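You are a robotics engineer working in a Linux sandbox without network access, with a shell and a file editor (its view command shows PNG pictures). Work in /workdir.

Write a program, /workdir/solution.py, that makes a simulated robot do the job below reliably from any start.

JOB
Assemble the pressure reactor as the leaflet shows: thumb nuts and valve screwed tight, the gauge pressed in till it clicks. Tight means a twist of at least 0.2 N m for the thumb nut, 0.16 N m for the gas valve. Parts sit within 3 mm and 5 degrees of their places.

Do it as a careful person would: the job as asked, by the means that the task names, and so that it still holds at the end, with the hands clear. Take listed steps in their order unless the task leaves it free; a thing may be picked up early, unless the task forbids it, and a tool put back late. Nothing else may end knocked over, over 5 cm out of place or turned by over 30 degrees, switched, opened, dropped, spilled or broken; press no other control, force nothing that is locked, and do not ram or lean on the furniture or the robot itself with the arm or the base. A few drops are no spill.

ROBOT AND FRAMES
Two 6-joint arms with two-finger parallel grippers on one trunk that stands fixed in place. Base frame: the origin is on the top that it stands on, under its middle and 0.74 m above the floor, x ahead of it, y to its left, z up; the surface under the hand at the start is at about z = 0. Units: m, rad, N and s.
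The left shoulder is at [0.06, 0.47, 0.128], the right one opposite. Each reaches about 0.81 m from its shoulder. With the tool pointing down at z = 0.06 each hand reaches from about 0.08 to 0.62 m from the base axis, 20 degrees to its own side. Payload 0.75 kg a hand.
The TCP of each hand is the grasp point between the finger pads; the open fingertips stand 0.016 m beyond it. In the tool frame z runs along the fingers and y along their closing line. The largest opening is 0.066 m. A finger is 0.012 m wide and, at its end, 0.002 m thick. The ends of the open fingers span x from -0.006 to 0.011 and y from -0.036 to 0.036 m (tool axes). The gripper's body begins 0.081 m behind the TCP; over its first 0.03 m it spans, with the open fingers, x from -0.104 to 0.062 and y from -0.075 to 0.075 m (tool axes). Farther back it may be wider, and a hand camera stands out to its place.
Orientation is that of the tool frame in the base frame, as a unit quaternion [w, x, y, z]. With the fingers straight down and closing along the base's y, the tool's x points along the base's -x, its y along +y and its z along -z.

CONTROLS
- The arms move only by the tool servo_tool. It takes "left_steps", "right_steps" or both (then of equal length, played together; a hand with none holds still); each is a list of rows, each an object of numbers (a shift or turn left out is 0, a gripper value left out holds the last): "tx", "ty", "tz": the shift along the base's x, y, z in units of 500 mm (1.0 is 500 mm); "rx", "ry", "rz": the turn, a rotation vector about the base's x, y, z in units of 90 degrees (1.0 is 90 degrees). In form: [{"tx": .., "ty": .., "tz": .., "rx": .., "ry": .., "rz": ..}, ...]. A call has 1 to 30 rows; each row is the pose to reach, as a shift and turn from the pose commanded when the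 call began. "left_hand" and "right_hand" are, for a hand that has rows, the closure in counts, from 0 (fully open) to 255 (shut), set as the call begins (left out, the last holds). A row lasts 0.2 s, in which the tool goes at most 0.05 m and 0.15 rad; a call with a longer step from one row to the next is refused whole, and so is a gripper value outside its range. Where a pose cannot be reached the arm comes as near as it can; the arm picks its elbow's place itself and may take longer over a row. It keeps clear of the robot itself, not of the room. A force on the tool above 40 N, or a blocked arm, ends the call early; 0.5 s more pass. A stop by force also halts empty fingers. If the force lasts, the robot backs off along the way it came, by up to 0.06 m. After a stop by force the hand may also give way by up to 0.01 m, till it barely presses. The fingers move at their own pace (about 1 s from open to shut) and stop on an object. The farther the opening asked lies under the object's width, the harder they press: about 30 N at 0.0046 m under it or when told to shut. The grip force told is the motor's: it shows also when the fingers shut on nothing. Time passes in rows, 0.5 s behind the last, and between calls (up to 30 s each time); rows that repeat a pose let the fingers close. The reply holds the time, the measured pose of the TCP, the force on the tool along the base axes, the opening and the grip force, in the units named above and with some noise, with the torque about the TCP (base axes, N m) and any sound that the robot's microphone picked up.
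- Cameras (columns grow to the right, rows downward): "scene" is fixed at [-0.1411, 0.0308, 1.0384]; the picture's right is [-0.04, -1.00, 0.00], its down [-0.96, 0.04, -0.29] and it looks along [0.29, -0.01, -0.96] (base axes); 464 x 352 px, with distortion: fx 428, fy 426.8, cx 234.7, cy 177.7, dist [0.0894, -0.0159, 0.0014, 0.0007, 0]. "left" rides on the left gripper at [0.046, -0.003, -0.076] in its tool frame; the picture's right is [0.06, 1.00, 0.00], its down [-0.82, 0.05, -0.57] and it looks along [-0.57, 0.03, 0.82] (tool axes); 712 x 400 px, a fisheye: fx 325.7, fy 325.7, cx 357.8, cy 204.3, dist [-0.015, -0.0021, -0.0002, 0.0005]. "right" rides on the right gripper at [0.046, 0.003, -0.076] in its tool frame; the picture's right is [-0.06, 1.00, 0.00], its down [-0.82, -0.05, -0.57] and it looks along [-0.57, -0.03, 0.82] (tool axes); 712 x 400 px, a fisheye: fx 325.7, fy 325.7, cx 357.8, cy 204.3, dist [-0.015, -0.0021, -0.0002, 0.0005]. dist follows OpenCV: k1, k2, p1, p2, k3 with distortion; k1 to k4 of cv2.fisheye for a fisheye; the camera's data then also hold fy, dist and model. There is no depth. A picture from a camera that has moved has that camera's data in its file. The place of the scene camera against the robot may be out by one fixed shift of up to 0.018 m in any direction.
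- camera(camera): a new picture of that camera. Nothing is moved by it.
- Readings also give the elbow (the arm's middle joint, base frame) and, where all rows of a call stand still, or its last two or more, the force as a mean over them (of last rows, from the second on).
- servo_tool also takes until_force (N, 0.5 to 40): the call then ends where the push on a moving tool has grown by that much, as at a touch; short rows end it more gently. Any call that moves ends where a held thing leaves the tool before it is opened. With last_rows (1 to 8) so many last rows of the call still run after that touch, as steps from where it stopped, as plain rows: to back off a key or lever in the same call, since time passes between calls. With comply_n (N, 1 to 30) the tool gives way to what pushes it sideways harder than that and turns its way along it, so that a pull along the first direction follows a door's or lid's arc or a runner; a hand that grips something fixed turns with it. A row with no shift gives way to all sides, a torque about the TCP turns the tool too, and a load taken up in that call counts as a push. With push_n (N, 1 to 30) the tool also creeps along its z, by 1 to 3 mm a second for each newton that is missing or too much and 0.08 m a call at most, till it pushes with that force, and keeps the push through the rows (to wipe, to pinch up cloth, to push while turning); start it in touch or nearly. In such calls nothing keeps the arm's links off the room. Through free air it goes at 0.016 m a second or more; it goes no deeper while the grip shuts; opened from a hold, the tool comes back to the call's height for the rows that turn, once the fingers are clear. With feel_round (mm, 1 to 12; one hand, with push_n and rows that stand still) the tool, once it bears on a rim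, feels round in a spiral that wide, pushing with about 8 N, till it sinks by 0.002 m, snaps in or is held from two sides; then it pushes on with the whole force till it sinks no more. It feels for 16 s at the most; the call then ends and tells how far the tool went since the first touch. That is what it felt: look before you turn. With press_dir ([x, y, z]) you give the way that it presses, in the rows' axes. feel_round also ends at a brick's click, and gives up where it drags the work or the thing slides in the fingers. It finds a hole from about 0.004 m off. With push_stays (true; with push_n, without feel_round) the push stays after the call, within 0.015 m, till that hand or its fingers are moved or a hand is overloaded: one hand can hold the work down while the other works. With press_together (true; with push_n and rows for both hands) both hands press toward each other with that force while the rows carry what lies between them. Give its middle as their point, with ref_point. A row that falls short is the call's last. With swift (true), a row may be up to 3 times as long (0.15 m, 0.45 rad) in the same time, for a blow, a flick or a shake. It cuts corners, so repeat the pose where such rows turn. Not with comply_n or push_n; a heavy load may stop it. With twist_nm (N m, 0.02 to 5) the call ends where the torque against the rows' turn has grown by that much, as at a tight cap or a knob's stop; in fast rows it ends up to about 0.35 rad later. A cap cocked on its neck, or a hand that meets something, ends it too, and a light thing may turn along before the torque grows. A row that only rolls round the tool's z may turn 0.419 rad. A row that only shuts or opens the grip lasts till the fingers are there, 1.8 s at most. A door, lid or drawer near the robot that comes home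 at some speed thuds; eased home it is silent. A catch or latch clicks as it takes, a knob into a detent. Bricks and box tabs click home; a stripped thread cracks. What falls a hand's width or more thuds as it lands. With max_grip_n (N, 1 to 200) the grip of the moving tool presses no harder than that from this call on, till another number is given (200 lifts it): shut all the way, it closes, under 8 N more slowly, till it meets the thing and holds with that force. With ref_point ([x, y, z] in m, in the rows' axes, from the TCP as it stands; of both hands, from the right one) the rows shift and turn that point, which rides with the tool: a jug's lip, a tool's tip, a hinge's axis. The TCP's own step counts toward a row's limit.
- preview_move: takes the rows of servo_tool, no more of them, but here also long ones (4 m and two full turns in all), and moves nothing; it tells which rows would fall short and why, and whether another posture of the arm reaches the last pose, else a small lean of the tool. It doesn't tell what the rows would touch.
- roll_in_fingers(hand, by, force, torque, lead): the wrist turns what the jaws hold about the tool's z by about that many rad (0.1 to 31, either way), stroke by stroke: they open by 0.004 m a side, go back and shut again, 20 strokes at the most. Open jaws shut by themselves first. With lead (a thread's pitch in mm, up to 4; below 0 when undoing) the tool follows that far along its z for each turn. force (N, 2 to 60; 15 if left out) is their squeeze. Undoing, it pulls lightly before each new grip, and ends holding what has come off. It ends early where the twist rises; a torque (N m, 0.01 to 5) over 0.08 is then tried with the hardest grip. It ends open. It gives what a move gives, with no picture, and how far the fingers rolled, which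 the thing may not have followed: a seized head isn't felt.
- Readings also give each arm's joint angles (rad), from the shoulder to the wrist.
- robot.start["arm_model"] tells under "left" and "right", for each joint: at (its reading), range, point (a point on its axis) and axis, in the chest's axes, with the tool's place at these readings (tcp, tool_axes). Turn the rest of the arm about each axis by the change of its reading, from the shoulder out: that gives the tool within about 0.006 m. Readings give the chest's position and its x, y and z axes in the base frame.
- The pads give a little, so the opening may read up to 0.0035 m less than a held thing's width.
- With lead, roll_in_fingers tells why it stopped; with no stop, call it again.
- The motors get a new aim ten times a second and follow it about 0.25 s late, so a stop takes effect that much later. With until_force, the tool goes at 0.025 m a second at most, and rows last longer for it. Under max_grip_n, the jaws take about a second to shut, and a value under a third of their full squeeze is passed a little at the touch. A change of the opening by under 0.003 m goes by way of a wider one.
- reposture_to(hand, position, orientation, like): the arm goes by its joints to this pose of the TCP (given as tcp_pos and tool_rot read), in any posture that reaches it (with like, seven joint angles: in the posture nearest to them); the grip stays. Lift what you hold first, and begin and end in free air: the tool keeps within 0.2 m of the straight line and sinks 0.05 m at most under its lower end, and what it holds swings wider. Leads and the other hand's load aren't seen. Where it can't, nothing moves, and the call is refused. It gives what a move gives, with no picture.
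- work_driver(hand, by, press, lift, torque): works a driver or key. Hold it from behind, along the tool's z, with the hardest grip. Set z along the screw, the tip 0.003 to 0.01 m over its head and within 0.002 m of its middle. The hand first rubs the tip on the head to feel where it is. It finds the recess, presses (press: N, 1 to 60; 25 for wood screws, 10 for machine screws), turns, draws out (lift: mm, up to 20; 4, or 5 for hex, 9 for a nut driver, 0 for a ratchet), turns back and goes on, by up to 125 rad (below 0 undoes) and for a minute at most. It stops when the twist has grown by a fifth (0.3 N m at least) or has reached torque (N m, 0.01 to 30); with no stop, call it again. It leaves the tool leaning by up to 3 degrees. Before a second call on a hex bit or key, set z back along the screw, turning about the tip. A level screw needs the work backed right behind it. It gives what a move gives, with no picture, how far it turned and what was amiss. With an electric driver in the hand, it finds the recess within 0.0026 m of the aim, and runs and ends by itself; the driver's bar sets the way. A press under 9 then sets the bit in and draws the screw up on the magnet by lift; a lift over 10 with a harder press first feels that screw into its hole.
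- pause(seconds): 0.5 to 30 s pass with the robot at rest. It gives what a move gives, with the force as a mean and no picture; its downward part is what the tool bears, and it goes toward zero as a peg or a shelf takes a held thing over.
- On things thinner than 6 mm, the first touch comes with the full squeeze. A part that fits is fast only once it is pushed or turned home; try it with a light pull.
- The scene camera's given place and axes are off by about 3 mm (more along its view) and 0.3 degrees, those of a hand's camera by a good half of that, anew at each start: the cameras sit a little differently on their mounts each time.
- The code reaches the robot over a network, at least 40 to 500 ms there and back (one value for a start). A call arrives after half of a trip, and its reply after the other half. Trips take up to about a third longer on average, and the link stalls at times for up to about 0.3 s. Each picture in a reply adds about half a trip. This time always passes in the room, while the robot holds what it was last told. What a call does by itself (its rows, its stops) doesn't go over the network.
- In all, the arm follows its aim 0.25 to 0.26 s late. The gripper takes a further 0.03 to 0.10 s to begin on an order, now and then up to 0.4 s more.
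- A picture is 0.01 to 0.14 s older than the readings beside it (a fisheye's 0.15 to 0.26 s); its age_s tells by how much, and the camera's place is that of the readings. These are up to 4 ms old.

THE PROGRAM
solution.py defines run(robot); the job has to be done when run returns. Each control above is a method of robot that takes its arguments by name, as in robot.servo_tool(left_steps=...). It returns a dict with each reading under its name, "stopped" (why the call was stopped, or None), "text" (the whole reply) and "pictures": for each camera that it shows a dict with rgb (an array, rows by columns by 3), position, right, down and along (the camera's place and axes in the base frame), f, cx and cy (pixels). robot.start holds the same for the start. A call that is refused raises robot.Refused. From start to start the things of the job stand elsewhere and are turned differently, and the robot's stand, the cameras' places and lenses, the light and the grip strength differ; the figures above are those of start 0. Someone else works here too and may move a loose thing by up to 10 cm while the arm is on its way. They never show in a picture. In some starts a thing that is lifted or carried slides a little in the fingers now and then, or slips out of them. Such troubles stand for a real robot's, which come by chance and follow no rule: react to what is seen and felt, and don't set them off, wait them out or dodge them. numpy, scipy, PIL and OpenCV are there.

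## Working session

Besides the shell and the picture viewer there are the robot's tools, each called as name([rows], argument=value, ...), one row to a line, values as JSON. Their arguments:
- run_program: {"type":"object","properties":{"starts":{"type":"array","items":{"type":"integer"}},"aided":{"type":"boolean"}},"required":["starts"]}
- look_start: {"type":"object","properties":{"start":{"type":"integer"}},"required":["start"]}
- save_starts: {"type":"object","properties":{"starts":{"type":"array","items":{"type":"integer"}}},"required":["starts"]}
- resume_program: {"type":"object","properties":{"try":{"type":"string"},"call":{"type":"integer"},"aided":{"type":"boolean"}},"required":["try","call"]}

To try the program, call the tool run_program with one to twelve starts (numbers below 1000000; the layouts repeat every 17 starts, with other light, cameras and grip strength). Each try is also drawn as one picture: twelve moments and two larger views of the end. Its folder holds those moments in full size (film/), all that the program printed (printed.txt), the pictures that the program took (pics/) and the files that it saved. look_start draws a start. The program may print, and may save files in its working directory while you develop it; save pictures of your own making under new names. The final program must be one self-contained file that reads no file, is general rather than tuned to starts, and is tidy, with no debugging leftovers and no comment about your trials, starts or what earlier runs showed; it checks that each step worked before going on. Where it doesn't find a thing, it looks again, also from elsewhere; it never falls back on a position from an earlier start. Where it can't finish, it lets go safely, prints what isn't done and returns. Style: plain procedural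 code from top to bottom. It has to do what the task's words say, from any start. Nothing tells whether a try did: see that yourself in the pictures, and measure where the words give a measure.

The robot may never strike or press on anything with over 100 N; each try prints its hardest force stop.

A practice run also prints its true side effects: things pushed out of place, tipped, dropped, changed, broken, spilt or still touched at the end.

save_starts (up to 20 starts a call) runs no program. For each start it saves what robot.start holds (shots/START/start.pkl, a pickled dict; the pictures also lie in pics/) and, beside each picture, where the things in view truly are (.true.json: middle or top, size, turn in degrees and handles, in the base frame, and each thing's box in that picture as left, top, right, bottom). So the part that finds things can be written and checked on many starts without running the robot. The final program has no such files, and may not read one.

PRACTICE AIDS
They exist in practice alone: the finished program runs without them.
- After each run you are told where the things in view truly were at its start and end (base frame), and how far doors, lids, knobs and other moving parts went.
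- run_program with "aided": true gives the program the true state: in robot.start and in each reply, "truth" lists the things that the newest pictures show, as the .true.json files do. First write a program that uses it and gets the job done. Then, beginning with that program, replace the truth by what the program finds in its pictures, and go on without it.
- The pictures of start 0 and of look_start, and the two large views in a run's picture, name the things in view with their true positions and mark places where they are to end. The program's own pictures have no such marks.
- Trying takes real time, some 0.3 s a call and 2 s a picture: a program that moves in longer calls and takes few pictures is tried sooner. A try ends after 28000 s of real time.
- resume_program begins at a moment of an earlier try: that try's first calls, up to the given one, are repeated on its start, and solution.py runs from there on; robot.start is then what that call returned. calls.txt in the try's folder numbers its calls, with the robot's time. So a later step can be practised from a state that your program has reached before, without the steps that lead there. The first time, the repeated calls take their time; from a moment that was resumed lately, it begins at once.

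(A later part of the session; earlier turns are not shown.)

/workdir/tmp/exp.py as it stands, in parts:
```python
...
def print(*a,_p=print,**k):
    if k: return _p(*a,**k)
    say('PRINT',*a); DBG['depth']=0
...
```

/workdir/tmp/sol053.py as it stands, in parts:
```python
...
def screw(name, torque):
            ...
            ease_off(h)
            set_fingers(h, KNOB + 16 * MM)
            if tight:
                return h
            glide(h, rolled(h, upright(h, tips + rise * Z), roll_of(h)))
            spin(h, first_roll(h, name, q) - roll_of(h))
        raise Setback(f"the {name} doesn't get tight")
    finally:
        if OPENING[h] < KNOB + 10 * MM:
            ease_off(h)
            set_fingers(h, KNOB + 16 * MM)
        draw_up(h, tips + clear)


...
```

```bash
cd /workdir && cat src/k_handle.py src/g_motion.py
```

```text
# ---------------------------------------------------------------- picking and placing

SEATED, BARE_REACTOR = {}, SHAPES["reactor"]


def all_but(*things):
    return [other for other in THINGS.values() if not any(other is thing for thing in things)]


def on_seat(name):
    """Whether a part was last on the upright line on which it belongs."""
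    return name in THINGS and norm((THINGS[name]["pose"] - seat_of(name))[:2, 3]) < 12 * MM


def confirm(thing, views):
    """Corrects a resting thing's pose by new pictures; a setback if they don't show it there."""
    trial = body(thing["kind"], thing["pose"], resting_doubt(thing["pose"], 4 * MM))
    fit_widely(trial, views, [4, 3, 2.5, 2, 1.5, 1.2, 1.2, 1.2], all_but(thing))
    if trial["match"] < 0.42:
        thing["lost"] = True
        raise Setback(f"the {thing['kind']} isn't where it was")
    thing["pose"] = trial["pose"]


def grip(h, width):
    """Shuts the fingers; tells whether they hold something that wide."""
    set_fingers(h, 0)
    return -5 * MM < OPENING[h] - width < 4 * MM


def back_off(h, far=0.045):
    """Draws the hand back along its fingers, or as much of that as the arm can."""
    for share in (1, 0.6, 0.3):
        T = tool(h) @ shift(0, 0, -share * far)
        if not np.isnan(reading(h, T)).any():
            return glide(h, T, touching=True)
    return False


def let_go(h):
    if HELD[h]:
        HELD[h].pop("grasp")
    HELD[h], LOAD[h] = None, 0.0
    set_fingers(h, OPENING[h] + PLAY + 2 * MM)
    back_off(h)


def pick(name, grasp):
    """Looks at a part, takes it with a grasp and lifts it."""
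    thing, h = THINGS[name], str(grasp["hand"])
    TRIED[name].append(thing["pose"] @ grasp["tool"])
    make_way(h)
    before = grasp["tool"] @ shift(0, 0, -0.045)
    coming = dict(pose=thing["pose"] @ before @ MOUNT[h])
    views = look_at(h, points_of(thing), solids_of(all_but(thing)), (0.16, 0.2, 0.25), (35, 50, 65), [coming])
    if views:
        confirm(thing, views)
    travel(h, reading(h, thing["pose"] @ before), **jaws(h, grasp["opening"]))
    confirm(thing, views + [photograph(h)])
    settle(h, thing["pose"] @ before, 2 * MM, 4 * MM)
    T = thing["pose"] @ grasp["tool"]
    settle(h, T, 1 * MM, 1 * MM)
    if norm(force_on(h)) > 12:
        ease_off(h)
    if (np.abs((inverse(tool(h)) @ T)[:3, 3]) > np.array([4.5, 3.5, 5.5]) * MM).any() or not grip(h, grasp["width"]):
        set_fingers(h, grasp["opening"])
        back_off(h)
        thing["lost"] = True
        raise Setback(f"the fingers missed the {name}")
    offset = (inverse(tool(h)) @ T)[:3, 3] * [1, 0, 1]
    thing.update(grasp=shift(offset) @ inverse(grasp["tool"]), width=OPENING[h], name=name, origin=thing["pose"])
    HELD[h], LOAD[h] = thing, grasp["load"]
    glide(h, shift(0.05 * Z) @ tool(h), touching=True)
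    check_hold(h)


def check_hold(h):
    if OPENING[h] < HELD[h]["width"] - 6 * MM:
        raise Setback(f"the {HELD[h]['kind']} slipped out")


def holding(h, T):
    """The tool's pose at which the thing in the hand has a pose."""
    return T @ inverse(HELD[h]["grasp"])


def put_down(h, goal):
    """Lowers the thing in the hand till the bench bears it, and lets go."""
    thing = HELD[h]
    make_way(h)
    travel(h, reading(h, holding(h, shift(0.04 * Z) @ goal)))
    check_hold(h)
    thing["doubt"] = [0.02] * 3 + [2 * MM] * 3
    fit([thing], [photograph(h)], [3, 2, 1.5, 1.2], all_but(thing))
    thing["grasp"] = inverse(tool(h)) @ thing["pose"]
    for height in np.arange(32.5, -3, -5) * MM:
        if force_on(h)[2] > 6 or not glide(h, holding(h, shift(height * Z) @ goal), 3 * MM, touching=True):
            break
    thing["lost"] = True
    let_go(h)


def dislodge(name):
    """Moves a part that can't be grasped where it lies out into the open."""
    h, T, press, way = plan_shove(name)
    make_way(h)
    travel(h, reading(h, T @ shift(0, 0, -0.045)), **jaws(h, 2 * MM))
    THINGS[name]["lost"] = True
    settle(h, T)
    if glide(h, shift(-press * Z) @ T, 3 * MM, touching=True):
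        glide(h, shift(way - press * Z) @ T, 5 * MM, touching=True)
    back_off(h)


def set_seated(name, T):
    """Makes a part, at a pose relative to its seat, one with the reactor's shape; None takes it off again."""
    THINGS.pop(name, None)
    if T is None:
        THINGS[name] = body(kind_of(name), seat_of(name) @ SEATED.pop(name))
    else:
        SEATED[name] = T
    SHAPES["reactor"] = joined(BARE_REACTOR, *[placed(SHAPES[kind_of(part)], SEATS[part] @ place) for part, place in SEATED.items()])


def side_views(h, name, count):
    """Pictures that the other hand takes of a part's seat, from the side; with a count of 0, one from where it is."""
    helper, views = OTHER[h], []
    line = apply(seat_of(name), np.outer(HEIGHTS[kind_of(name)][0] + np.arange(-8, 26, 4) * MM, Z))
    for shunned in (tool(h)[:3, 1], unit(np.cross(tool(h)[:3, 1], Z)))[:count]:
        taken = [*views, dict(pose=shift(line[0] + shunned))]
        views += look_at(helper, line, surroundings(helper, [THINGS.get(name)]), (0.17, 0.21, 0.26), (6, 16, 28), taken)
    return [dict(view, doubt=[0.007] * 3 + [3 * MM] * 3, drift=forward(h, bent(h, view["q"][h])) @ inverse(tool(h)))
            for view in views or [photograph(helper)]]


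def fit_reactor(views):
    """Finds the reactor's pose as the arm that took the last picture has it, and the other camera's places."""
    reactor = THINGS["reactor"]
    reactor.update(pose=STATE["reactor"], doubt=[0.006, 0.006, 0.012] + [3 * MM] * 3)
    fit_widely(reactor, views, [5, 4, 3, 2.5, 2, 1.5], all_but(reactor))
    if reactor["match"] < 0.35 or norm(difference(reactor["pose"], STATE["reactor"])[3:]) > 16 * MM:
        reactor["pose"] = STATE["reactor"]
        raise Setback("the reactor doesn't show well enough")


def measure(h, name, count):
    """Finds how the part in the hand and the reactor lie to each other; from two sides if it seems to have tipped."""
    reactor, part = THINGS["reactor"], HELD[h]
    views = side_views(h, name, count) + [photograph(h)]
    check_hold(h)
    fit_reactor(views)
    part["doubt"] = ([0.07] * 3 if count else [0.012, 0.012, 0.005 if name == "gauge" else 0.012]) + [3 * MM] * 3
    sunk = np.vstack([AROUND, np.outer([-12, -18], Z) * MM])
    fit_widely(part, [dict(view, doubt=None) for view in views], [5, 4, 3, 2.5, 2, 2], all_but(part), sunk[:9 if count else 1])
    fit([reactor, part], views, [2, 1.5, 1.2, 1.2], all_but(reactor, part))
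    seen, part["pose"] = part["pose"], tool(h) @ part["grasp"]
    if not count and tilt(inverse(part["pose"]) @ seen) > 3.3 * DEG:
        return measure(h, name, 2)
    if part["match"] < (0.62 if count and name == "gauge" else 0.35):
        raise Setback(f"the {name} doesn't sit well in the fingers")
    part.update(pose=seen, grasp=inverse(tool(h)) @ seen)


def height_of(thing):
    return (inverse(THINGS["reactor"]["pose"]) @ thing["pose"])[2, 3]


def bring(h, name):
    """Carries the part in the hand over its seat. Gives the heading that it is to have there."""
    part, (goals, rise) = HELD[h], goals_of(name)
    over, others = reading(h, holding(h, shift(rise * Z) @ goals)), surroundings(without=[part])
    tight = ease(shift(3 * MM * Z) @ goals, as_held(h), others, rise - 3 * MM, 4 * MM) - 2
    scores = np.maximum(ease(goals, as_held(h), others, rise, PLAY), tight)[:, 0] - 0.03 * norm(np.nan_to_num(over) - JOINTS[h])
    if name == "valve":
        scores -= 0.4 * np.abs(wrap(yaw(ANY_HEADING) + 82 * DEG))
    best = np.argmax(scores)
    if not np.isfinite(scores[best]):
        raise Setback(f"the {name} can't be put in as it is held")
    travel(h, over[best])
    check_hold(h)
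    return HEADINGS.get(name, ANY_HEADING)[best]


def lower(h, line, height, patience=7 * MM):
    """Lowers the part in the hand along a line in short steps, to a height or till it has stood fast for a while."""
    part, stalled = HELD[h], 0
    for _ in range(30):
        before = height_of(part)
        if before < height + 0.7 * MM or stalled > patience or STATE["clicked"]:
            return
        nudge(h, holding(h, line @ shift((before - 5 * MM) * Z)), part["grasp"][:3, 3], 2 * MM)
        check_hold(h)
        if before < HEIGHTS[part["kind"]][0] + 4 * MM:
            stalled = max(0, stalled + 2 * MM - 1.2 * (before - height_of(part)))


def lead_in(h, line):
    """Lowers the part in the hand onto its seat, and presses the gauge till it clicks. Tells whether it got there."""
    part = HELD[h]
    touch, release, _ = HEIGHTS[part["kind"]]
    STATE["clicked"] = False
    lower(h, line, touch - 5 * MM)
    if height_of(part) > touch - 3.5 * MM:
        return False
    if part["kind"] == "gauge":
        lower(h, line, release - 8 * MM, 22 * MM)
        if STATE["clicked"]:
            return True
        glide(h, shift(max(release + 9 * MM - height_of(part), 0) * Z) @ tool(h), 4 * MM, touching=True)
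        STATE["clicked"] = height_of(part) < release + 3 * MM
        return STATE["clicked"]
    if height_of(part) > release + 10 * MM:
        glide(h, shift((release + 4 * MM - height_of(part)) * Z) @ tool(h), 4 * MM, touching=True)
    lower(h, line, release, 5 * MM)
    return height_of(part) < release + 3 * MM


def lift_off(h):
    """Lifts the part in the hand straight up, clear of its seat."""
    rise = HEIGHTS[HELD[h]["kind"]][0] + 10 * MM - height_of(HELD[h])
    glide(h, shift(max(rise, 0) * Z) @ tool(h), 4 * MM, touching=True)


def insert(h, name):
    """Leads the part in the hand onto its seat with light touches, looking between them."""
    part, touch = HELD[h], HEIGHTS[kind_of(name)][0]
    heading = bring(h, name)

    def hover(height):
        settle(h, holding(h, seat_of(name) @ heading @ shift(height * Z)), 1.5 * MM, 2.5 * MM, part["grasp"][:3, 3])

    hover(touch + 16 * MM)
    measure(h, name, 2)
    for tries in range(10):
        hover(touch + 7 * MM)
        measure(h, name, 2 * (tries % 4 == 3))
        if lead_in(h, seat_of(name) @ shift(turn(2, 2.4 * tries)[:3, 0] * 0.6 * MM * np.sqrt(max(tries - 1, 0))) @ heading):
            return ease_off(h)
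        lift_off(h)
    raise Setback(f"the {name} didn't go in")


def inspect(h, name, height, count):
    """Looks at a part that should be on its seat at a height. Gives its pose relative to the seat, or None."""
    heading = turn(2, yaw(inverse(seat_of(name)) @ THINGS[name]["pose"]))
    views = side_views(h, name, count) + [photograph(h)]
    set_seated(name, shift(height * Z) @ heading)
    try:
        fit_reactor(views)
    finally:
        set_seated(name, None)
    part, heights = THINGS[name], [height, *set(HEIGHTS[kind_of(name)]) - {height}]
    trials = [body(part["kind"], seat_of(name) @ shift(z * Z) @ heading, [0.04, 0.04, 0.1] + [2 * MM] * 3) for z in heights]
    for trial in trials:
        fit([trial], [dict(view, doubt=None) for view in views], [3, 2.5, 2, 1.5, 1.2, 1.2], all_but(part))
    best = max(trials, key=lambda trial: trial["match"] + 0.05 * (trial is trials[0]))
    part.update(lost=best["match"] < (0.5 if count else 0.6), pose=best["pose"])
    return None if part["lost"] else inverse(seat_of(name)) @ best["pose"]


def sits_right(h, name, top):
    """Looks, if need be from more sides, whether a part sits on its seat and no higher than top. If so, notes it."""
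    end, crown = HEIGHTS[kind_of(name)][2], -lowest(placed(SHAPES[kind_of(name)], DOWN)) * Z
    aside, lean = (np.inf, 15) if top > end else (3 * MM, 15 if name == "liner" else 5)
    for count in (0, 2):
        T = inspect(h, name, top, count)
        if T is not None:
            foot = apply(T, crown[None])[0] - crown
            if end - 2.5 * MM < foot[2] < top + 2.5 * MM and norm(foot[:2]) < aside and tilt(T) < lean * DEG:
                set_seated(name, shift(np.clip(foot[2], end, top) * Z) @ turn(2, yaw(T)))
                return True
    return False


def fetch(name):
    """Gets a part into a hand that can put it on the reactor, by way of the bench if need be. Gives that hand."""
    for _ in range(5):
        if THINGS.get(name, dict(lost=True)).get("lost"):
            search(name)
        grasp, stopover = plan(name)
        if grasp is None:
            dislodge(name)
            continue
        pick(name, grasp)
        if stopover is None:
            return str(grasp["hand"])
        put_down(str(grasp["hand"]), stopover)
    raise Setback(f"the {name} couldn't be turned the right way")


def put_on(name):
    """Puts a part on the reactor, lets go and checks that it sits there."""
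    _, release, end = HEIGHTS[kind_of(name)]
    top = release if kind_of(name) in THREADS else end
    h = next((h for h in HANDS if HELD[h]), None)
    if not h and on_seat(name) and (name != "gauge" or STATE["clicked"]) and sits_right(STATE["hand"], name, top):
        return
    h = STATE["hand"] = h or fetch(name)
    insert(h, name)
    let_go(h)
    if not sits_right(h, name, top):
        raise Setback(f"the {name} doesn't sit right")


# ---------------------------------------------------------------- moving the arms

COMMAND, REACHED, BIAS, WAY = {}, {}, {}, {}
IN_STEP = set()
ROW_NAMES, ROW_UNITS = ("rx", "ry", "rz", "tx", "ty", "tz"), np.repeat([np.pi / 2, 0.5], 3)


class Setback(Exception):
    """A step didn't work: the robot looks at how things stand and tries again."""


def joints_for(h, q, T):
    """Joint readings, refined by a finer reading of the tool's pose."""
    F, weights = forward(h, q), np.repeat([1 / 0.0006, 1 / 0.0001], 3)
    A = np.vstack([jacobian(h, q, F[:3, 3]) * weights[:, None], np.eye(6) / 0.001])
    return q + np.linalg.lstsq(A, np.r_[difference(T, F) * weights, np.zeros(6)], rcond=None)[0]


def take_readings(reply):
    STATE["reply"] = reply
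    for h in HANDS:
        T = pose(Rotation.from_quat(np.roll(reply[h + "_tool_rot"], -1)).as_matrix(), reply[h + "_tcp_pos"])
        JOINTS[h], OPENING[h] = joints_for(h, np.delete(reply[h + "_joint angles"], 2), T), reply[h + "_opening"]
        if HELD[h]:
            HELD[h]["pose"] = tool(h) @ HELD[h]["grasp"]


def call(control, **arguments):
    try:
        reply = getattr(STATE["robot"], control)(**arguments)
    except STATE["robot"].Refused as refusal:
        IN_STEP.clear()
        raise Setback(f"{control} was refused: {refusal}")
    take_readings(reply)
    STATE["clicked"] |= "click" in reply["text"] or "snap" in reply["text"]
    return reply


def force_on(h):
    return np.array(STATE["reply"][h + "_contact_force"])


def friction(h, q):
    """How far each joint lags behind its aim while it moves."""
    return (np.array([0.18, 0.3, 0.42, 0.2, 0.22, 0.18]) + np.abs(weight_torque(h, q)) * [0, 0.125, 0, 0, 0, 0]) * DEG


def droop(h, q):
    return weight_torque(h, q) * [0, 0.23, 0.1, 0, 0, 0] * DEG


def draw_away(h):
    """Moves a hand that is too near the robot's body a little farther from it."""
    q, balls = JOINTS[h], hand_balls(OPENING[h])
    steps = 0.01 * np.array([X, -X, -Y, -Z]) @ np.eye(3, 6)
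    for _ in range(15):
        if own_room(h, q[None], balls)[0] < 3 * MM:
            q = q + steps[own_room(h, q + steps, balls).argmax()]
    if q is not JOINTS[h]:
        send(h, between(h, [COMMAND[h], q + np.sign(q - JOINTS[h]) * friction(h, q) - droop(h, q)])[1:])


def get_in_step(h):
    """Commands the posture that the arm has, so that the pose that rows start from is known exactly."""
    if h in COMMAND:
        draw_away(h)
    q = JOINTS[h] - droop(h, JOINTS[h])
    T = forward(h, q)
    call("reposture_to", hand=h, position=T[:3, 3].tolist(), like=np.insert(q, 2, 0).tolist(),
         orientation=np.roll(Rotation.from_matrix(T[:3, :3]).as_quat(), 1).tolist())
    COMMAND[h], REACHED[h], BIAS[h], WAY[h] = q, JOINTS[h], np.zeros(6), np.zeros(6)
    IN_STEP.add(h)


def send(h, aims, **options):
    """Plays joint aims as rows. Tells whether they all ran."""
    rows = difference(forward(h, np.array(aims)), forward(h, COMMAND[h])) / ROW_UNITS
    reply = call("servo_tool", **{h + "_steps": [dict(zip(ROW_NAMES, row)) for row in rows.tolist()]}, **options)
    cut_short = bool(reply["stopped"]) or "out of reach" in reply["text"]
    COMMAND[h], REACHED[h] = JOINTS[h] if cut_short else aims[-1], JOINTS[h]
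    if cut_short:
        IN_STEP.clear()
    if "robot's body" in reply["text"]:
        expected = own_room(h, JOINTS[h][None], hand_balls(OPENING[h]))[0]
        STATE["caution"] += (max(expected, 0) + 2 * MM) * (expected < 0.02)
    if "left the tool" in str(reply["stopped"]):
        raise Setback("a part slipped out of the fingers")
    return not cut_short


def drive(h, path, touching=False, **options):
    """Leads the joints along a path of readings, aiming past it by the lag that friction and weight cause."""
    start = last = JOINTS[h]
    lead = np.clip(COMMAND[h] - start + droop(h, start) - BIAS[h], -friction(h, start), friction(h, start))
    aims = []
    for q in path:
        lead = np.where(np.abs(q - last) > 0.04 * DEG, np.sign(q - last) * friction(h, q), lead)
        aims.append(q + lead - droop(h, q) + BIAS[h])
        last = q
    aims, WAY[h] = between(h, [COMMAND[h], *aims], 0.047)[1:], lead / friction(h, last)
    if not all(send(h, aims[k:k + 30], **options) for k in range(0, len(aims), 30)):
        return False
    if not touching:
        q, limit = JOINTS[h], friction(h, JOINTS[h])
        lag = COMMAND[h] - q + droop(h, q) - BIAS[h]
        went = (q - start) * np.sign(lead) > 0.15 * DEG
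        BIAS[h] = 0.85 * BIAS[h] + np.where(went, 0.45 * (lag - lead), 0.5 * (lag - 0.9 * np.clip(lag, -limit, limit)))
        if np.abs(BIAS[h]).max() > 2.5 * DEG:
            IN_STEP.discard(h)
            return False
    return True


def travel(h, goal, **options):
    """Takes the arm through free air to a posture."""
    for _ in range(2):
        if h not in IN_STEP:
            get_in_step(h)
        path = None if np.isnan(goal).any() else route(h, goal)
        if path is None:
            raise Setback(f"the {h} arm has no free way")
        if drive(h, [path[:2].mean(0), *path[1:], goal], **options):
            return
    raise Setback(f"the {h} arm was held up on its way")


def along(h, T, step):
    """Postures along the straight line from the tool's pose to another."""
    start, way = tool(h), difference(T, tool(h))
    rows = int(max(norm(way[3:]) / step, norm(way[:3]) / 0.08)) + 1
    path = reading(h, np.array([nudged(start, way * (k + 1) / rows, start[:3, 3]) for k in range(rows)]))
    if np.isnan(path).any():
        raise Setback(f"the {h} arm is at the end of its reach")
    return path


def glide(h, T, step=0.01, **options):
    return drive(h, along(h, T, step), **options)


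def miss_at(h, T, point):
    """The turn, and the shift of a point on the tool, that are left to a pose."""
    return difference(T @ shift(point), tool(h) @ shift(point))


def nudge(h, T, point=(0, 0, 0), step=5 * MM):
    """One short step toward a pose, aimed for a point on the tool. Joints that needn't turn are eased, so that they stay."""
    q, miss, weights = JOINTS[h], miss_at(h, T, point), np.repeat([1 / (0.5 * DEG), 1 / (0.15 * MM)], 3)
    miss = np.r_[0.5 * miss[:3], 0.6 * miss[3:5], np.clip(0.8 * miss[5], -step, step)]
    A, drag = jacobian(h, bent(h, q), (tool(h) @ shift(point))[:3, 3]) * weights[:, None], friction(h, q)
    change, least = np.zeros(6), np.array([0.03, 0.03, 0.06, 0.1, 0.06, 0.3]) * DEG
    for _ in range(3):
        reluctance = np.where(change * WAY[h] < 0, drag / (0.35 * DEG) ** 2, 1 / (3 * DEG))
        change = np.linalg.lstsq(np.vstack([A, np.diag(reluctance)]), np.r_[miss * weights, np.zeros(6)], rcond=None)[0]
    way = np.where(np.abs(change) > least, np.sign(change), 0.5 * WAY[h])
    aim = COMMAND[h] + q - REACHED[h] + change + 0.7 * (way - WAY[h]) * drag
    WAY[h] = way
    if not send(h, between(h, [COMMAND[h], aim], 0.047)[1:]):
        raise Setback(f"the {h} hand met something")


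def settle(h, T, across=1 * MM, height=1.5 * MM, point=(0, 0, 0)):
    """Brings the tool to a pose near by, with corrections till it is within the bounds."""
    if norm(miss_at(h, T, point)[3:]) > 6 * MM and not glide(h, T):
        raise Setback(f"the {h} hand met something")
    for _ in range(5):
        miss = miss_at(h, T, point)
        if norm(miss[3:5]) < across and abs(miss[5]) < height and norm(miss[:3]) < 1.5 * DEG:
            return
        nudge(h, T, point)
        if norm(force_on(h)) > 20:
            return


def eased(h):
    """The aim at which no joint is pressed to turn either way."""
    WAY[h] = np.zeros(6)
    return JOINTS[h] - droop(h, JOINTS[h]) + BIAS[h]


def ease_off(h):
    send(h, between(h, [COMMAND[h], eased(h)], 0.047)[1:])


def jaws(h, opening):
    """The option that sets the fingers to an opening."""
    return {h + "_hand": int(np.clip((0.066 - opening) / 0.000262, 0, 255))}


def set_fingers(h, opening):
    send(h, [COMMAND[h]], **jaws(h, opening))


def poised(position, heading, slope=66 * DEG):
    """Tool poses whose camera looks along a heading and down by a slope; at 66 degrees the fingers point down."""
    return pose(p=position) @ turn(2, heading) @ turn(1, slope - 66 * DEG) @ DOWN


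def park(h):
    """Takes a hand up and aside, out of the other's way."""
    side = -SIGN[h]
    if norm(tool(h)[:3, 3] - [0.17, side * 0.31, 0.27]) > 0.02:
        travel(h, reading(h, poised([0.17, side * 0.31, 0.27], -side * 30 * DEG)))
    if not HELD[h] and OPENING[h] < 0.06:
        set_fingers(h, 0.066)


def make_way(h):
    """Parks the other hand, and this one before it if it is in the way."""
    try:
        park(OTHER[h])
    except Setback:
        park(h)
        park(OTHER[h])
```

```bash
cd /workdir && sed -i 's/if OPENING\[h\] < KNOB + 10 \* MM:/if OPENING[h] < KNOB + 13 * MM:/' src/l_screw.py && cat src/*.py > solution.py && diff tmp/sol053.py solution.py; cp solution.py tmp/sol055.py && python -c "import solution; print('imports ok')" && (python -m pyflakes solution.py 2>&1 | head -5); grep -n "open(\|truth\|pickle\|imwrite\|np.load\|np.save" solution.py; grep -n "print(" solution.py
```

```text
1913c1913
<         if OPENING[h] < KNOB + 10 * MM:
---
>         if OPENING[h] < KNOB + 13 * MM:
imports ok
python3.13: No module named pyflakes
1969:            print(f"Setback: {setback}.")
1988:    print("Not done: " + "; ".join(dict.fromkeys(step[0] for step in steps)) + "." if steps else "The reactor is assembled.")
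```

run_program(starts=[258,259,260,261,262,263,264,265,266,267])

```text
start 258: the program ran to its end; ended at 1772 s after 918 calls; force stops 0; side effects: none; picture: runs/055_start258/film.png
truly, at the start (base frame, m): white liner middle [0.225, 0.3, 0.046], turned -64.0 degrees; liner lid middle [0.454, 0.258, 0.008], turned -37.0 degrees; red gasket middle [0.25, 0.14, 0.029], turned -90.0 degrees; reactor head middle [0.36, 0.14, 0.041], turned -90.0 degrees; thumb nut middle [0.22, 0.043, 0.016], turned 39.0 degrees; thumb nut middle [0.29, -0.361, 0.028], turned 62.0 degrees; thumb nut middle [0.141, -0.126, 0.016], turned 29.0 degrees; thumb nut middle [0.455, -0.332, 0.016], turned -164.0 degrees; gas valve middle [0.125, -0.21, 0.02], turned 146.0 degrees; pressure gauge middle [0.385, -0.247, 0.038], turned 22.0 degrees; parts board middle [0.315, 0.14, 0.016], turned -90.0 degrees; parts board middle [0.249, -0.28, 0.012], turned -114.0 degrees; leaflet middle [0.584, -0.14, 0.133], turned -90.0 degrees
truly, at the end (base frame, m): reactor head middle [0.334, -0.059, 0.139], turned 180.0 degrees; thumb nut middle [0.306, -0.031, 0.142], turned -7.0 degrees; thumb nut middle [0.364, -0.031, 0.142], turned 136.0 degrees; thumb nut middle [0.306, -0.089, 0.142], turned -2.0 degrees; thumb nut middle [0.364, -0.089, 0.142], turned -167.0 degrees; gas valve middle [0.341, -0.064, 0.18], turned -38.0 degrees; pressure gauge middle [0.334, -0.059, 0.236], turned -92.0 degrees; parts board middle [0.249, -0.28, 0.012], turned -114.0 degrees; yellow sample tube middle [0.307, -0.565, 0.101], turned -90.0 degrees; parts board middle [0.315, 0.14, 0.016], turned -90.0 degrees; green sample tube middle [0.359, -0.565, 0.101], turned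 -90.0 degrees; red sample tube middle [0.411, -0.565, 0.101], turned -90.0 degrees; blue sample tube middle [0.463, -0.565, 0.101], turned -90.0 degrees; tube holder middle [0.385, -0.565, 0.026], turned -90.0 degrees
The reactor is assembled.

start 259: the program ran to its end; ended at 1544 s after 929 calls; force stops 0; side effects: none; picture: runs/055_start259/film.png
truly, at the start (base frame, m): white liner middle [0.379, 0.097, 0.046], turned -11.0 degrees; liner lid middle [0.057, 0.295, 0.008], turned 80.0 degrees; red gasket middle [0.165, 0.272, 0.029], turned -84.0 degrees; reactor head middle [0.275, 0.284, 0.041], turned -84.0 degrees; thumb nut middle [0.187, -0.017, 0.016], turned -78.0 degrees; thumb nut middle [0.1, -0.01, 0.016], turned 83.0 degrees; thumb nut middle [0.344, -0.221, 0.016], turned -156.0 degrees; thumb nut middle [0.2, -0.084, 0.028], turned -131.0 degrees; gas valve middle [0.36, 0.028, 0.03], turned -113.0 degrees; pressure gauge middle [0.159, 0.083, 0.038], turned -10.0 degrees; parts board middle [0.265, -0.11, 0.012], turned -90.0 degrees; parts board middle [0.23, 0.279, 0.016], turned -84.0 degrees; leaflet middle [0.522, 0.004, 0.133], turned -90.0 degrees; yellow sample tube middle [0.257, -0.415, 0.101], turned -90.0 degrees; green sample tube middle [0.309, -0.415, 0.101], turned -90.0 degrees; red sample tube middle [0.361, -0.415, 0.101], turned -90.0 degrees
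truly, at the end (base frame, m): reactor head middle [0.285, 0.09, 0.139], turned -90.0 degrees; thumb nut middle [0.256, 0.119, 0.142], turned -79.0 degrees; thumb nut middle [0.314, 0.119, 0.142], turned 101.0 degrees; thumb nut middle [0.256, 0.061, 0.142], turned -137.0 degrees; thumb nut middle [0.314, 0.061, 0.142], turned -147.0 degrees; gas valve middle [0.285, 0.082, 0.18], turned -92.0 degrees; pressure gauge middle [0.285, 0.09, 0.236], turned -89.0 degrees; yellow sample tube middle [0.257, -0.415, 0.101], turned -90.0 degrees; green sample tube middle [0.309, -0.415, 0.101], turned -90.0 degrees; parts board middle [0.23, 0.28, 0.016], turned -84.0 degrees; red sample tube middle [0.361, -0.415, 0.101], turned -90.0 degrees; blue sample tube middle [0.413, -0.415, 0.101], turned -90.0 degrees; tube holder middle [0.335, -0.415, 0.026], turned -90.0 degrees; parts board middle [0.265, -0.11, 0.012], turned -90.0 degrees
The reactor is assembled.

start 260: the program ran to its end; ended at 1623 s after 993 calls; force stops 0; side effects: none; picture: runs/055_start260/film.png
truly, at the start (base frame, m): white liner middle [0.464, 0.234, 0.046], turned 25.0 degrees; liner lid middle [0.132, 0.091, 0.008], turned 98.0 degrees; red gasket middle [0.226, 0.169, 0.029], turned -85.0 degrees; reactor head middle [0.336, 0.178, 0.041], turned -85.0 degrees; thumb nut middle [0.297, -0.293, 0.016], turned -8.0 degrees; thumb nut middle [0.249, -0.118, 0.016], turned 41.0 degrees; thumb nut middle [0.142, 0.055, 0.016], turned -165.0 degrees; thumb nut middle [0.109, -0.254, 0.016], turned 8.0 degrees; gas valve middle [0.358, -0.05, 0.03], turned 160.0 degrees; pressure gauge middle [0.252, -0.187, 0.05], turned -137.0 degrees; parts board middle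 [0.291, 0.174, 0.016], turned -85.0 degrees; parts board middle [0.265, -0.21, 0.012], turned -90.0 degrees; leaflet middle [0.534, -0.09, 0.133], turned -90.0 degrees
truly, at the end (base frame, m): reactor head middle [0.284, -0.01, 0.139], turned 180.0 degrees; thumb nut middle [0.314, -0.039, 0.142], turned -27.0 degrees; thumb nut middle [0.256, -0.039, 0.142], turned 26.0 degrees; thumb nut middle [0.256, 0.019, 0.142], turned -151.0 degrees; thumb nut middle [0.314, 0.019, 0.142], turned -69.0 degrees; gas valve middle [0.292, -0.011, 0.18], turned -7.0 degrees; pressure gauge middle [0.284, -0.01, 0.236], turned -90.0 degrees; yellow sample tube middle [0.257, -0.515, 0.101], turned -90.0 degrees; parts board middle [0.265, -0.21, 0.012], turned -90.0 degrees; green sample tube middle [0.309, -0.515, 0.101], turned -90.0 degrees; parts board middle [0.291, 0.174, 0.016], turned -85.0 degrees; red sample tube middle [0.361, -0.515, 0.101], turned -90.0 degrees; blue sample tube middle [0.413, -0.515, 0.101], turned -90.0 degrees; tube holder middle [0.335, -0.515, 0.026], turned -90.0 degrees
Setback: a part slipped out of the fingers.
The reactor is assembled.

start 261: the program ran to its end; ended at 1525 s after 927 calls; force stops 0; side effects: none; picture: runs/055_start261/film.png
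truly, at the start (base frame, m): white liner middle [0.413, 0.19, 0.046], turned -85.0 degrees; liner lid middle [0.093, -0.063, 0.008], turned -161.0 degrees; red gasket middle [0.149, 0.139, 0.029], turned -88.0 degrees; reactor head middle [0.259, 0.142, 0.041], turned -88.0 degrees; thumb nut middle [0.354, -0.014, 0.016], turned 145.0 degrees; thumb nut middle [0.06, -0.314, 0.016], turned -107.0 degrees; thumb nut middle [0.181, -0.138, 0.016], turned 18.0 degrees; thumb nut middle [0.147, -0.235, 0.028], turned -97.0 degrees; gas valve middle [0.129, -0.016, 0.03], turned 110.0 degrees; pressure gauge middle [0.065, -0.209, 0.038], turned -131.0 degrees; leaflet middle [0.484, -0.14, 0.133], turned -90.0 degrees; parts board middle [0.214, 0.141, 0.016], turned -88.0 degrees; parts board middle [0.227, -0.214, 0.012], turned -86.0 degrees
truly, at the end (base frame, m): reactor head middle [0.235, -0.06, 0.139], turned 179.0 degrees; thumb nut middle [0.264, -0.089, 0.142], turned 130.0 degrees; thumb nut middle [0.206, -0.031, 0.142], turned -151.0 degrees; thumb nut middle [0.206, -0.089, 0.142], turned -70.0 degrees; thumb nut middle [0.264, -0.031, 0.142], turned -132.0 degrees; gas valve middle [0.239, -0.067, 0.18], turned -65.0 degrees; pressure gauge middle [0.235, -0.06, 0.236], turned -90.0 degrees; parts board middle [0.227, -0.215, 0.012], turned -86.0 degrees; yellow sample tube middle [0.207, -0.565, 0.101], turned -90.0 degrees; parts board middle [0.214, 0.141, 0.016], turned -88.0 degrees; green sample tube middle [0.259, -0.565, 0.101], turned -90.0 degrees; red sample tube middle [0.311, -0.565, 0.101], turned -90.0 degrees; blue sample tube middle [0.363, -0.565, 0.101], turned -90.0 degrees; tube holder middle [0.285, -0.565, 0.026], turned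 -90.0 degrees; leaflet middle [0.484, -0.14, 0.133], turned -90.0 degrees
The reactor is assembled.

start 262: the program ran to its end; ended at 1722 s after 942 calls; force stops 0; side effects: none; picture: runs/055_start262/film.png
truly, at the start (base frame, m): white liner middle [0.326, 0.352, 0.046], turned 154.0 degrees; liner lid middle [0.315, 0.257, 0.008], turned -111.0 degrees; red gasket middle [0.18, 0.099, 0.029], turned -78.0 degrees; reactor head middle [0.288, 0.122, 0.041], turned -78.0 degrees; thumb nut middle [0.4, -0.292, 0.016], turned 157.0 degrees; thumb nut middle [0.118, -0.194, 0.016], turned 57.0 degrees; thumb nut middle [0.402, -0.112, 0.016], turned 118.0 degrees; thumb nut middle [0.162, -0.04, 0.016], turned 73.0 degrees; gas valve middle [0.336, -0.392, 0.03], turned -155.0 degrees; pressure gauge middle [0.106, -0.255, 0.038], turned -53.0 degrees; parts board middle [0.244, 0.113, 0.016], turned -78.0 degrees; parts board middle [0.265, -0.26, 0.012], turned -90.0 degrees; leaflet middle [0.534, -0.14, 0.133], turned -90.0 degrees; green sample tube middle [0.309, -0.565, 0.101], turned -90.0 degrees; red sample tube middle [0.361, -0.565, 0.101], turned -90.0 degrees; yellow sample tube middle [0.257, -0.565, 0.101], turned -90.0 degrees
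truly, at the end (base frame, m): reactor head middle [0.284, -0.059, 0.139], turned 180.0 degrees; thumb nut middle [0.256, -0.089, 0.142], turned 177.0 degrees; thumb nut middle [0.314, -0.089, 0.142], turned 11.0 degrees; thumb nut middle [0.314, -0.031, 0.142], turned 79.0 degrees; thumb nut middle [0.256, -0.031, 0.142], turned 30.0 degrees; gas valve middle [0.285, -0.067, 0.18], turned -83.0 degrees; pressure gauge middle [0.284, -0.059, 0.236], turned -90.0 degrees; parts board middle [0.265, -0.26, 0.012], turned -90.0 degrees; yellow sample tube middle [0.257, -0.565, 0.101], turned -90.0 degrees; parts board middle [0.244, 0.113, 0.016], turned -78.0 degrees; green sample tube middle [0.309, -0.565, 0.101], turned -90.0 degrees; red sample tube middle [0.361, -0.565, 0.101], turned -90.0 degrees; blue sample tube middle [0.413, -0.565, 0.101], turned -90.0 degrees; tube holder middle [0.335, -0.565, 0.026], turned -90.0 degrees; leaflet middle [0.534, -0.14, 0.133], turned -90.0 degrees
Setback: a part slipped out of the fingers.
The reactor is assembled.

start 263: the program ran to its end; ended at 1660 s after 961 calls; force stops 0; side effects: none; picture: runs/055_start263/film.png
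truly, at the start (base frame, m): white liner middle [0.344, 0.298, 0.046], turned 75.0 degrees; liner lid middle [0.106, 0.323, 0.008], turned -150.0 degrees; red gasket middle [0.222, 0.168, 0.029], turned -96.0 degrees; reactor head middle [0.332, 0.155, 0.041], turned -96.0 degrees; thumb nut middle [0.155, 0.022, 0.016], turned -81.0 degrees; thumb nut middle [0.257, -0.118, 0.012], turned 73.0 degrees; thumb nut middle [0.099, -0.266, 0.016], turned 13.0 degrees; thumb nut middle [0.151, -0.118, 0.016], turned 77.0 degrees; gas valve middle [0.207, -0.179, 0.042], turned -49.0 degrees; pressure gauge middle [0.214, -0.301, 0.038], turned 171.0 degrees; parts board middle [0.287, 0.16, 0.016], turned -96.0 degrees; leaflet middle [0.52, -0.027, 0.133], turned -91.0 degrees; parts board middle [0.253, -0.236, 0.012], turned -104.0 degrees; green sample tube middle [0.309, -0.515, 0.101], turned -90.0 degrees; red sample tube middle [0.361, -0.515, 0.101], turned -90.0 degrees; yellow sample tube middle [0.257, -0.515, 0.101], turned -90.0 degrees
truly, at the end (base frame, m): reactor head middle [0.285, -0.01, 0.139], turned 179.0 degrees; thumb nut middle [0.256, -0.039, 0.142], turned -111.0 degrees; thumb nut middle [0.256, 0.019, 0.142], turned 25.0 degrees; thumb nut middle [0.314, 0.019, 0.142], turned -37.0 degrees; thumb nut middle [0.314, -0.039, 0.142], turned 32.0 degrees; gas valve middle [0.286, -0.018, 0.18], turned -83.0 degrees; pressure gauge middle [0.285, -0.01, 0.236], turned -90.0 degrees; yellow sample tube middle [0.257, -0.515, 0.101], turned -90.0 degrees; parts board middle [0.253, -0.236, 0.012], turned -104.0 degrees; green sample tube middle [0.309, -0.515, 0.101], turned -90.0 degrees; parts board middle [0.287, 0.161, 0.016], turned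 -97.0 degrees; red sample tube middle [0.361, -0.515, 0.101], turned -90.0 degrees; blue sample tube middle [0.413, -0.515, 0.101], turned -90.0 degrees; tube holder middle [0.335, -0.515, 0.026], turned -90.0 degrees
Setback: the nut isn't where it was.
The reactor is assembled.

start 264: the program ran to its end; ended at 1713 s after 1001 calls; force stops 0; side effects: none; picture: runs/055_start264/film.png
truly, at the start (base frame, m): white liner middle [0.479, 0.374, 0.046], turned -167.0 degrees; liner lid middle [0.067, 0.311, 0.008], turned 95.0 degrees; red gasket middle [0.156, 0.133, 0.029], turned -79.0 degrees; reactor head middle [0.264, 0.154, 0.041], turned -79.0 degrees; thumb nut middle [0.043, -0.164, 0.016], turned -116.0 degrees; thumb nut middle [0.409, -0.16, 0.016], turned -78.0 degrees; thumb nut middle [0.309, -0.228, 0.013], turned -84.0 degrees; thumb nut middle [0.108, -0.169, 0.028], turned 75.0 degrees; gas valve middle [0.021, -0.249, 0.013], turned 103.0 degrees; pressure gauge middle [0.228, -0.315, 0.038], turned 10.0 degrees; parts board middle [0.22, 0.146, 0.016], turned -79.0 degrees; leaflet middle [0.534, -0.09, 0.133], turned -90.0 degrees; parts board middle [0.175, -0.194, 0.012], turned -84.0 degrees; green sample tube middle [0.309, -0.515, 0.101], turned -90.0 degrees; red sample tube middle [0.361, -0.515, 0.101], turned -90.0 degrees; yellow sample tube middle [0.257, -0.515, 0.101], turned -90.0 degrees
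truly, at the end (base frame, m): reactor head middle [0.285, -0.01, 0.139], turned -91.0 degrees; thumb nut middle [0.314, -0.039, 0.142], turned -179.0 degrees; thumb nut middle [0.314, 0.019, 0.142], turned -87.0 degrees; thumb nut middle [0.256, 0.019, 0.142], turned -172.0 degrees; thumb nut middle [0.256, -0.039, 0.142], turned 47.0 degrees; gas valve middle [0.286, -0.018, 0.18], turned -83.0 degrees; pressure gauge middle [0.285, -0.01, 0.236], turned -89.0 degrees; yellow sample tube middle [0.257, -0.515, 0.101], turned -90.0 degrees; parts board middle [0.175, -0.194, 0.012], turned -84.0 degrees; green sample tube middle [0.309, -0.515, 0.101], turned -90.0 degrees; parts board middle [0.219, 0.146, 0.016], turned -79.0 degrees; red sample tube middle [0.361, -0.515, 0.101], turned -90.0 degrees; blue sample tube middle [0.413, -0.515, 0.101], turned -90.0 degrees; tube holder middle [0.335, -0.515, 0.026], turned -90.0 degrees
Setback: the right arm is at the end of its reach.
Setback: the gauge can't be put in as it is held.
The reactor is assembled.

start 265: the program ran to its end; ended at 1558 s after 972 calls; force stops 0; side effects: none; picture: runs/055_start265/film.png
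truly, at the start (base frame, m): white liner middle [0.371, 0.047, 0.046], turned -99.0 degrees; liner lid middle [0.131, 0.321, 0.008], turned 113.0 degrees; red gasket middle [0.1, 0.155, 0.029], turned -100.0 degrees; reactor head middle [0.208, 0.136, 0.041], turned -100.0 degrees; thumb nut middle [0.308, -0.136, 0.016], turned 45.0 degrees; thumb nut middle [0.231, -0.304, 0.028], turned 64.0 degrees; thumb nut middle [0.258, 0.014, 0.016], turned -91.0 degrees; thumb nut middle [0.394, -0.086, 0.016], turned -49.0 degrees; gas valve middle [0.237, -0.179, 0.03], turned -83.0 degrees; pressure gauge middle [0.33, -0.361, 0.038], turned 98.0 degrees; parts board middle [0.164, 0.144, 0.016], turned -100.0 degrees; leaflet middle [0.534, -0.14, 0.133], turned -90.0 degrees; parts board middle [0.131, -0.237, 0.012], turned -99.0 degrees; green sample tube middle [0.309, -0.565, 0.101], turned -90.0 degrees; yellow sample tube middle [0.257, -0.565, 0.101], turned -90.0 degrees; red sample tube middle [0.361, -0.565, 0.101], turned -90.0 degrees
truly, at the end (base frame, m): reactor head middle [0.285, -0.059, 0.139], turned 180.0 degrees; thumb nut middle [0.314, -0.089, 0.142], turned 29.0 degrees; thumb nut middle [0.256, -0.089, 0.142], turned 66.0 degrees; thumb nut middle [0.256, -0.031, 0.142], turned -121.0 degrees; thumb nut middle [0.314, -0.031, 0.142], turned -67.0 degrees; gas valve middle [0.288, -0.067, 0.18], turned -68.0 degrees; pressure gauge middle [0.285, -0.059, 0.236], turned -89.0 degrees; parts board middle [0.131, -0.237, 0.012], turned -99.0 degrees; parts board middle [0.164, 0.144, 0.016], turned -100.0 degrees; yellow sample tube middle [0.257, -0.565, 0.101], turned -90.0 degrees; green sample tube middle [0.309, -0.565, 0.101],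 turned -90.0 degrees; red sample tube middle [0.361, -0.565, 0.101], turned -90.0 degrees; blue sample tube middle [0.413, -0.565, 0.101], turned -90.0 degrees; tube holder middle [0.335, -0.565, 0.026], turned -90.0 degrees; leaflet middle [0.534, -0.14, 0.133], turned -90.0 degrees
The reactor is assembled.

start 266: the program ran to its end; ended at 1779 s after 903 calls; force stops 0; side effects: none; picture: runs/055_start266/film.png
truly, at the start (base frame, m): white liner middle [0.331, 0.11, 0.046], turned -81.0 degrees; liner lid middle [0.079, 0.063, 0.008], turned 64.0 degrees; red gasket middle [0.205, 0.296, 0.029], turned -101.0 degrees; reactor head middle [0.312, 0.274, 0.041], turned -101.0 degrees; thumb nut middle [0.167, -0.273, 0.016], turned -163.0 degrees; thumb nut middle [0.063, -0.226, 0.013], turned 88.0 degrees; thumb nut middle [0.073, -0.113, 0.016], turned -119.0 degrees; thumb nut middle [0.309, -0.043, 0.012], turned 75.0 degrees; gas valve middle [0.237, -0.201, 0.042], turned -73.0 degrees; pressure gauge middle [0.077, -0.042, 0.038], turned 70.0 degrees; leaflet middle [0.473, -0.046, 0.133], turned -90.0 degrees; parts board middle [0.193, -0.171, 0.012], turned -92.0 degrees; red sample tube middle [0.311, -0.465, 0.101], turned -90.0 degrees; green sample tube middle [0.259, -0.465, 0.101], turned -90.0 degrees; parts board middle [0.268, 0.283, 0.016], turned -101.0 degrees; blue sample tube middle [0.363, -0.465, 0.101], turned -90.0 degrees
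truly, at the end (base frame, m): reactor head middle [0.235, 0.04, 0.139], turned -90.0 degrees; thumb nut middle [0.264, 0.069, 0.142], turned 121.0 degrees; thumb nut middle [0.264, 0.011, 0.142], turned -49.0 degrees; thumb nut middle [0.206, 0.069, 0.142], turned -91.0 degrees; thumb nut middle [0.206, 0.011, 0.142], turned 176.0 degrees; gas valve middle [0.241, 0.045, 0.18], turned 38.0 degrees; pressure gauge middle [0.235, 0.04, 0.236], turned -90.0 degrees; yellow sample tube middle [0.207, -0.465, 0.101], turned -90.0 degrees; green sample tube middle [0.259, -0.465, 0.101], turned -90.0 degrees; red sample tube middle [0.311, -0.465, 0.101], turned -90.0 degrees; parts board middle [0.268, 0.284, 0.016], turned -101.0 degrees; parts board middle [0.193, -0.171, 0.012], turned -92.0 degrees; blue sample tube middle [0.363, -0.465, 0.101], turned -90.0 degrees; tube holder middle [0.285, -0.465, 0.026], turned -90.0 degrees; leaflet middle [0.473, -0.046, 0.133], turned -90.0 degrees
The reactor is assembled.

start 267: the program ran to its end; ended at 1719 s after 986 calls; force stops 0; side effects: none; picture: runs/055_start267/film.png
truly, at the start (base frame, m): white liner middle [0.204, 0.322, 0.046], turned 60.0 degrees; liner lid middle [0.295, 0.303, 0.008], turned -131.0 degrees; red gasket middle [0.111, 0.176, 0.029], turned -85.0 degrees; reactor head middle [0.221, 0.185, 0.041], turned -85.0 degrees; thumb nut middle [0.233, -0.317, 0.016], turned 178.0 degrees; thumb nut middle [0.351, -0.202, 0.016], turned -121.0 degrees; thumb nut middle [0.318, -0.054, 0.016], turned -25.0 degrees; thumb nut middle [0.309, -0.118, 0.016], turned -88.0 degrees; gas valve middle [0.046, -0.084, 0.03], turned 68.0 degrees; pressure gauge middle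 [0.296, 0.129, 0.022], turned 125.0 degrees; blue sample tube middle [0.363, -0.515, 0.101], turned -90.0 degrees; red sample tube middle [0.311, -0.516, 0.101], turned -90.0 degrees; green sample tube middle [0.259, -0.516, 0.101], turned -90.0 degrees; yellow sample tube middle [0.207, -0.515, 0.101], turned -90.0 degrees; parts board middle [0.176, 0.182, 0.016], turned -85.0 degrees; tube holder middle [0.285, -0.515, 0.026], turned -90.0 degrees
truly, at the end (base frame, m): reactor head middle [0.235, -0.01, 0.139], turned 180.0 degrees; thumb nut middle [0.206, -0.039, 0.142], turned -163.0 degrees; thumb nut middle [0.264, -0.039, 0.142], turned -125.0 degrees; thumb nut middle [0.206, 0.019, 0.142], turned -24.0 degrees; gas valve middle [0.243, -0.012, 0.18], turned -8.0 degrees; pressure gauge middle [0.235, -0.01, 0.236], turned -89.0 degrees; yellow sample tube middle [0.207, -0.515, 0.101], turned -90.0 degrees; parts board middle [0.2, -0.235, 0.012], turned -95.0 degrees; green sample tube middle [0.259, -0.516, 0.101], turned -90.0 degrees; parts board middle [0.176, 0.182, 0.016], turned -85.0 degrees; red sample tube middle [0.311, -0.516, 0.101], turned -90.0 degrees; blue sample tube middle [0.363, -0.515, 0.101], turned -90.0 degrees; tube holder middle [0.285, -0.515, 0.026], turned -90.0 degrees; leaflet middle [0.484, -0.09, 0.133], turned -90.0 degrees
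The reactor is assembled.
```

```bash
cd /workdir && ls runs/055_start267 && ls runs/055_start267/pics | tail -12 && ls runs/055_start267/film && ls tmp/*.py tools 2>/dev/null | head -80; ls -t *.py tmp/*.py | head -12
```

```text
calls.txt
film
film.png
pics
printed.txt
solution.py
969_right.json
969_right.png
973_left.json
973_left.png
976_left.json
976_left.png
982_left.json
982_left.png
995_left.json
995_left.png
997_left.json
997_left.png
00_0s.png
01_40s.png
02_89s.png
03_207s.png
04_295s.png
05_422s.png
06_588s.png
07_807s.png
08_1049s.png
09_1297s.png
10_1517s.png
11_1719s.png
tmp/a.py
tmp/all.py
tmp/an.py
tmp/b.py
tmp/carve.py
tmp/dbg.py
tmp/e1.py
tmp/e2.py
tmp/ed.py
tmp/exp.py
tmp/g.py
tmp/h.py
tmp/p.py
tmp/pv.py
tmp/pv2.py
tmp/s.py
tmp/sf.py
tmp/sf2.py
tmp/sh.py
tmp/sol046.py
tmp/sol051.py
tmp/sol053.py
tmp/sol055.py
tmp/t.py
tmp/t1.py
tmp/t10.py
tmp/t11.py
tmp/t12.py
tmp/t13.py
tmp/t14.py
tmp/t15.py
tmp/t16.py
tmp/t17.py
tmp/t18.py
tmp/t19.py
tmp/t2.py
tmp/t20.py
tmp/t21.py
tmp/t22.py
tmp/t23.py
tmp/t24.py
tmp/t25.py
tmp/t26.py
tmp/t27.py
tmp/t28.py
tmp/t29.py
tmp/t3.py
tmp/t30.py
tmp/t31.py
tmp/t32.py
tmp/t33.py
tmp/t34.py
tmp/t35.py
tmp/t36.py
tmp/t37.py
tmp/t38.py
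tmp/t39.py
tmp/t4.py
tmp/t40.py
tmp/t41.py
tmp/t42.py
tmp/t43.py
tmp/t44.py
tmp/t45.py
tmp/t46.py
tmp/t47.py
tmp/t48.py
tmp/t49.py
tmp/t5.py
tmp/t50.py
tmp/t51.py
tmp/t52.py
tmp/t6.py
tmp/t60.py
tmp/t61.py
tmp/t62.py
tmp/t63.py
tmp/t64.py
tmp/t65.py
tmp/t66.py
tmp/sol055.py
solution.py
tmp/exp.py
tmp/x.py
tmp/t66.py
tmp/t65.py
tmp/all.py
tmp/sol053.py
tmp/t64.py
tmp/t63.py
tmp/t61.py
tmp/t62.py
```

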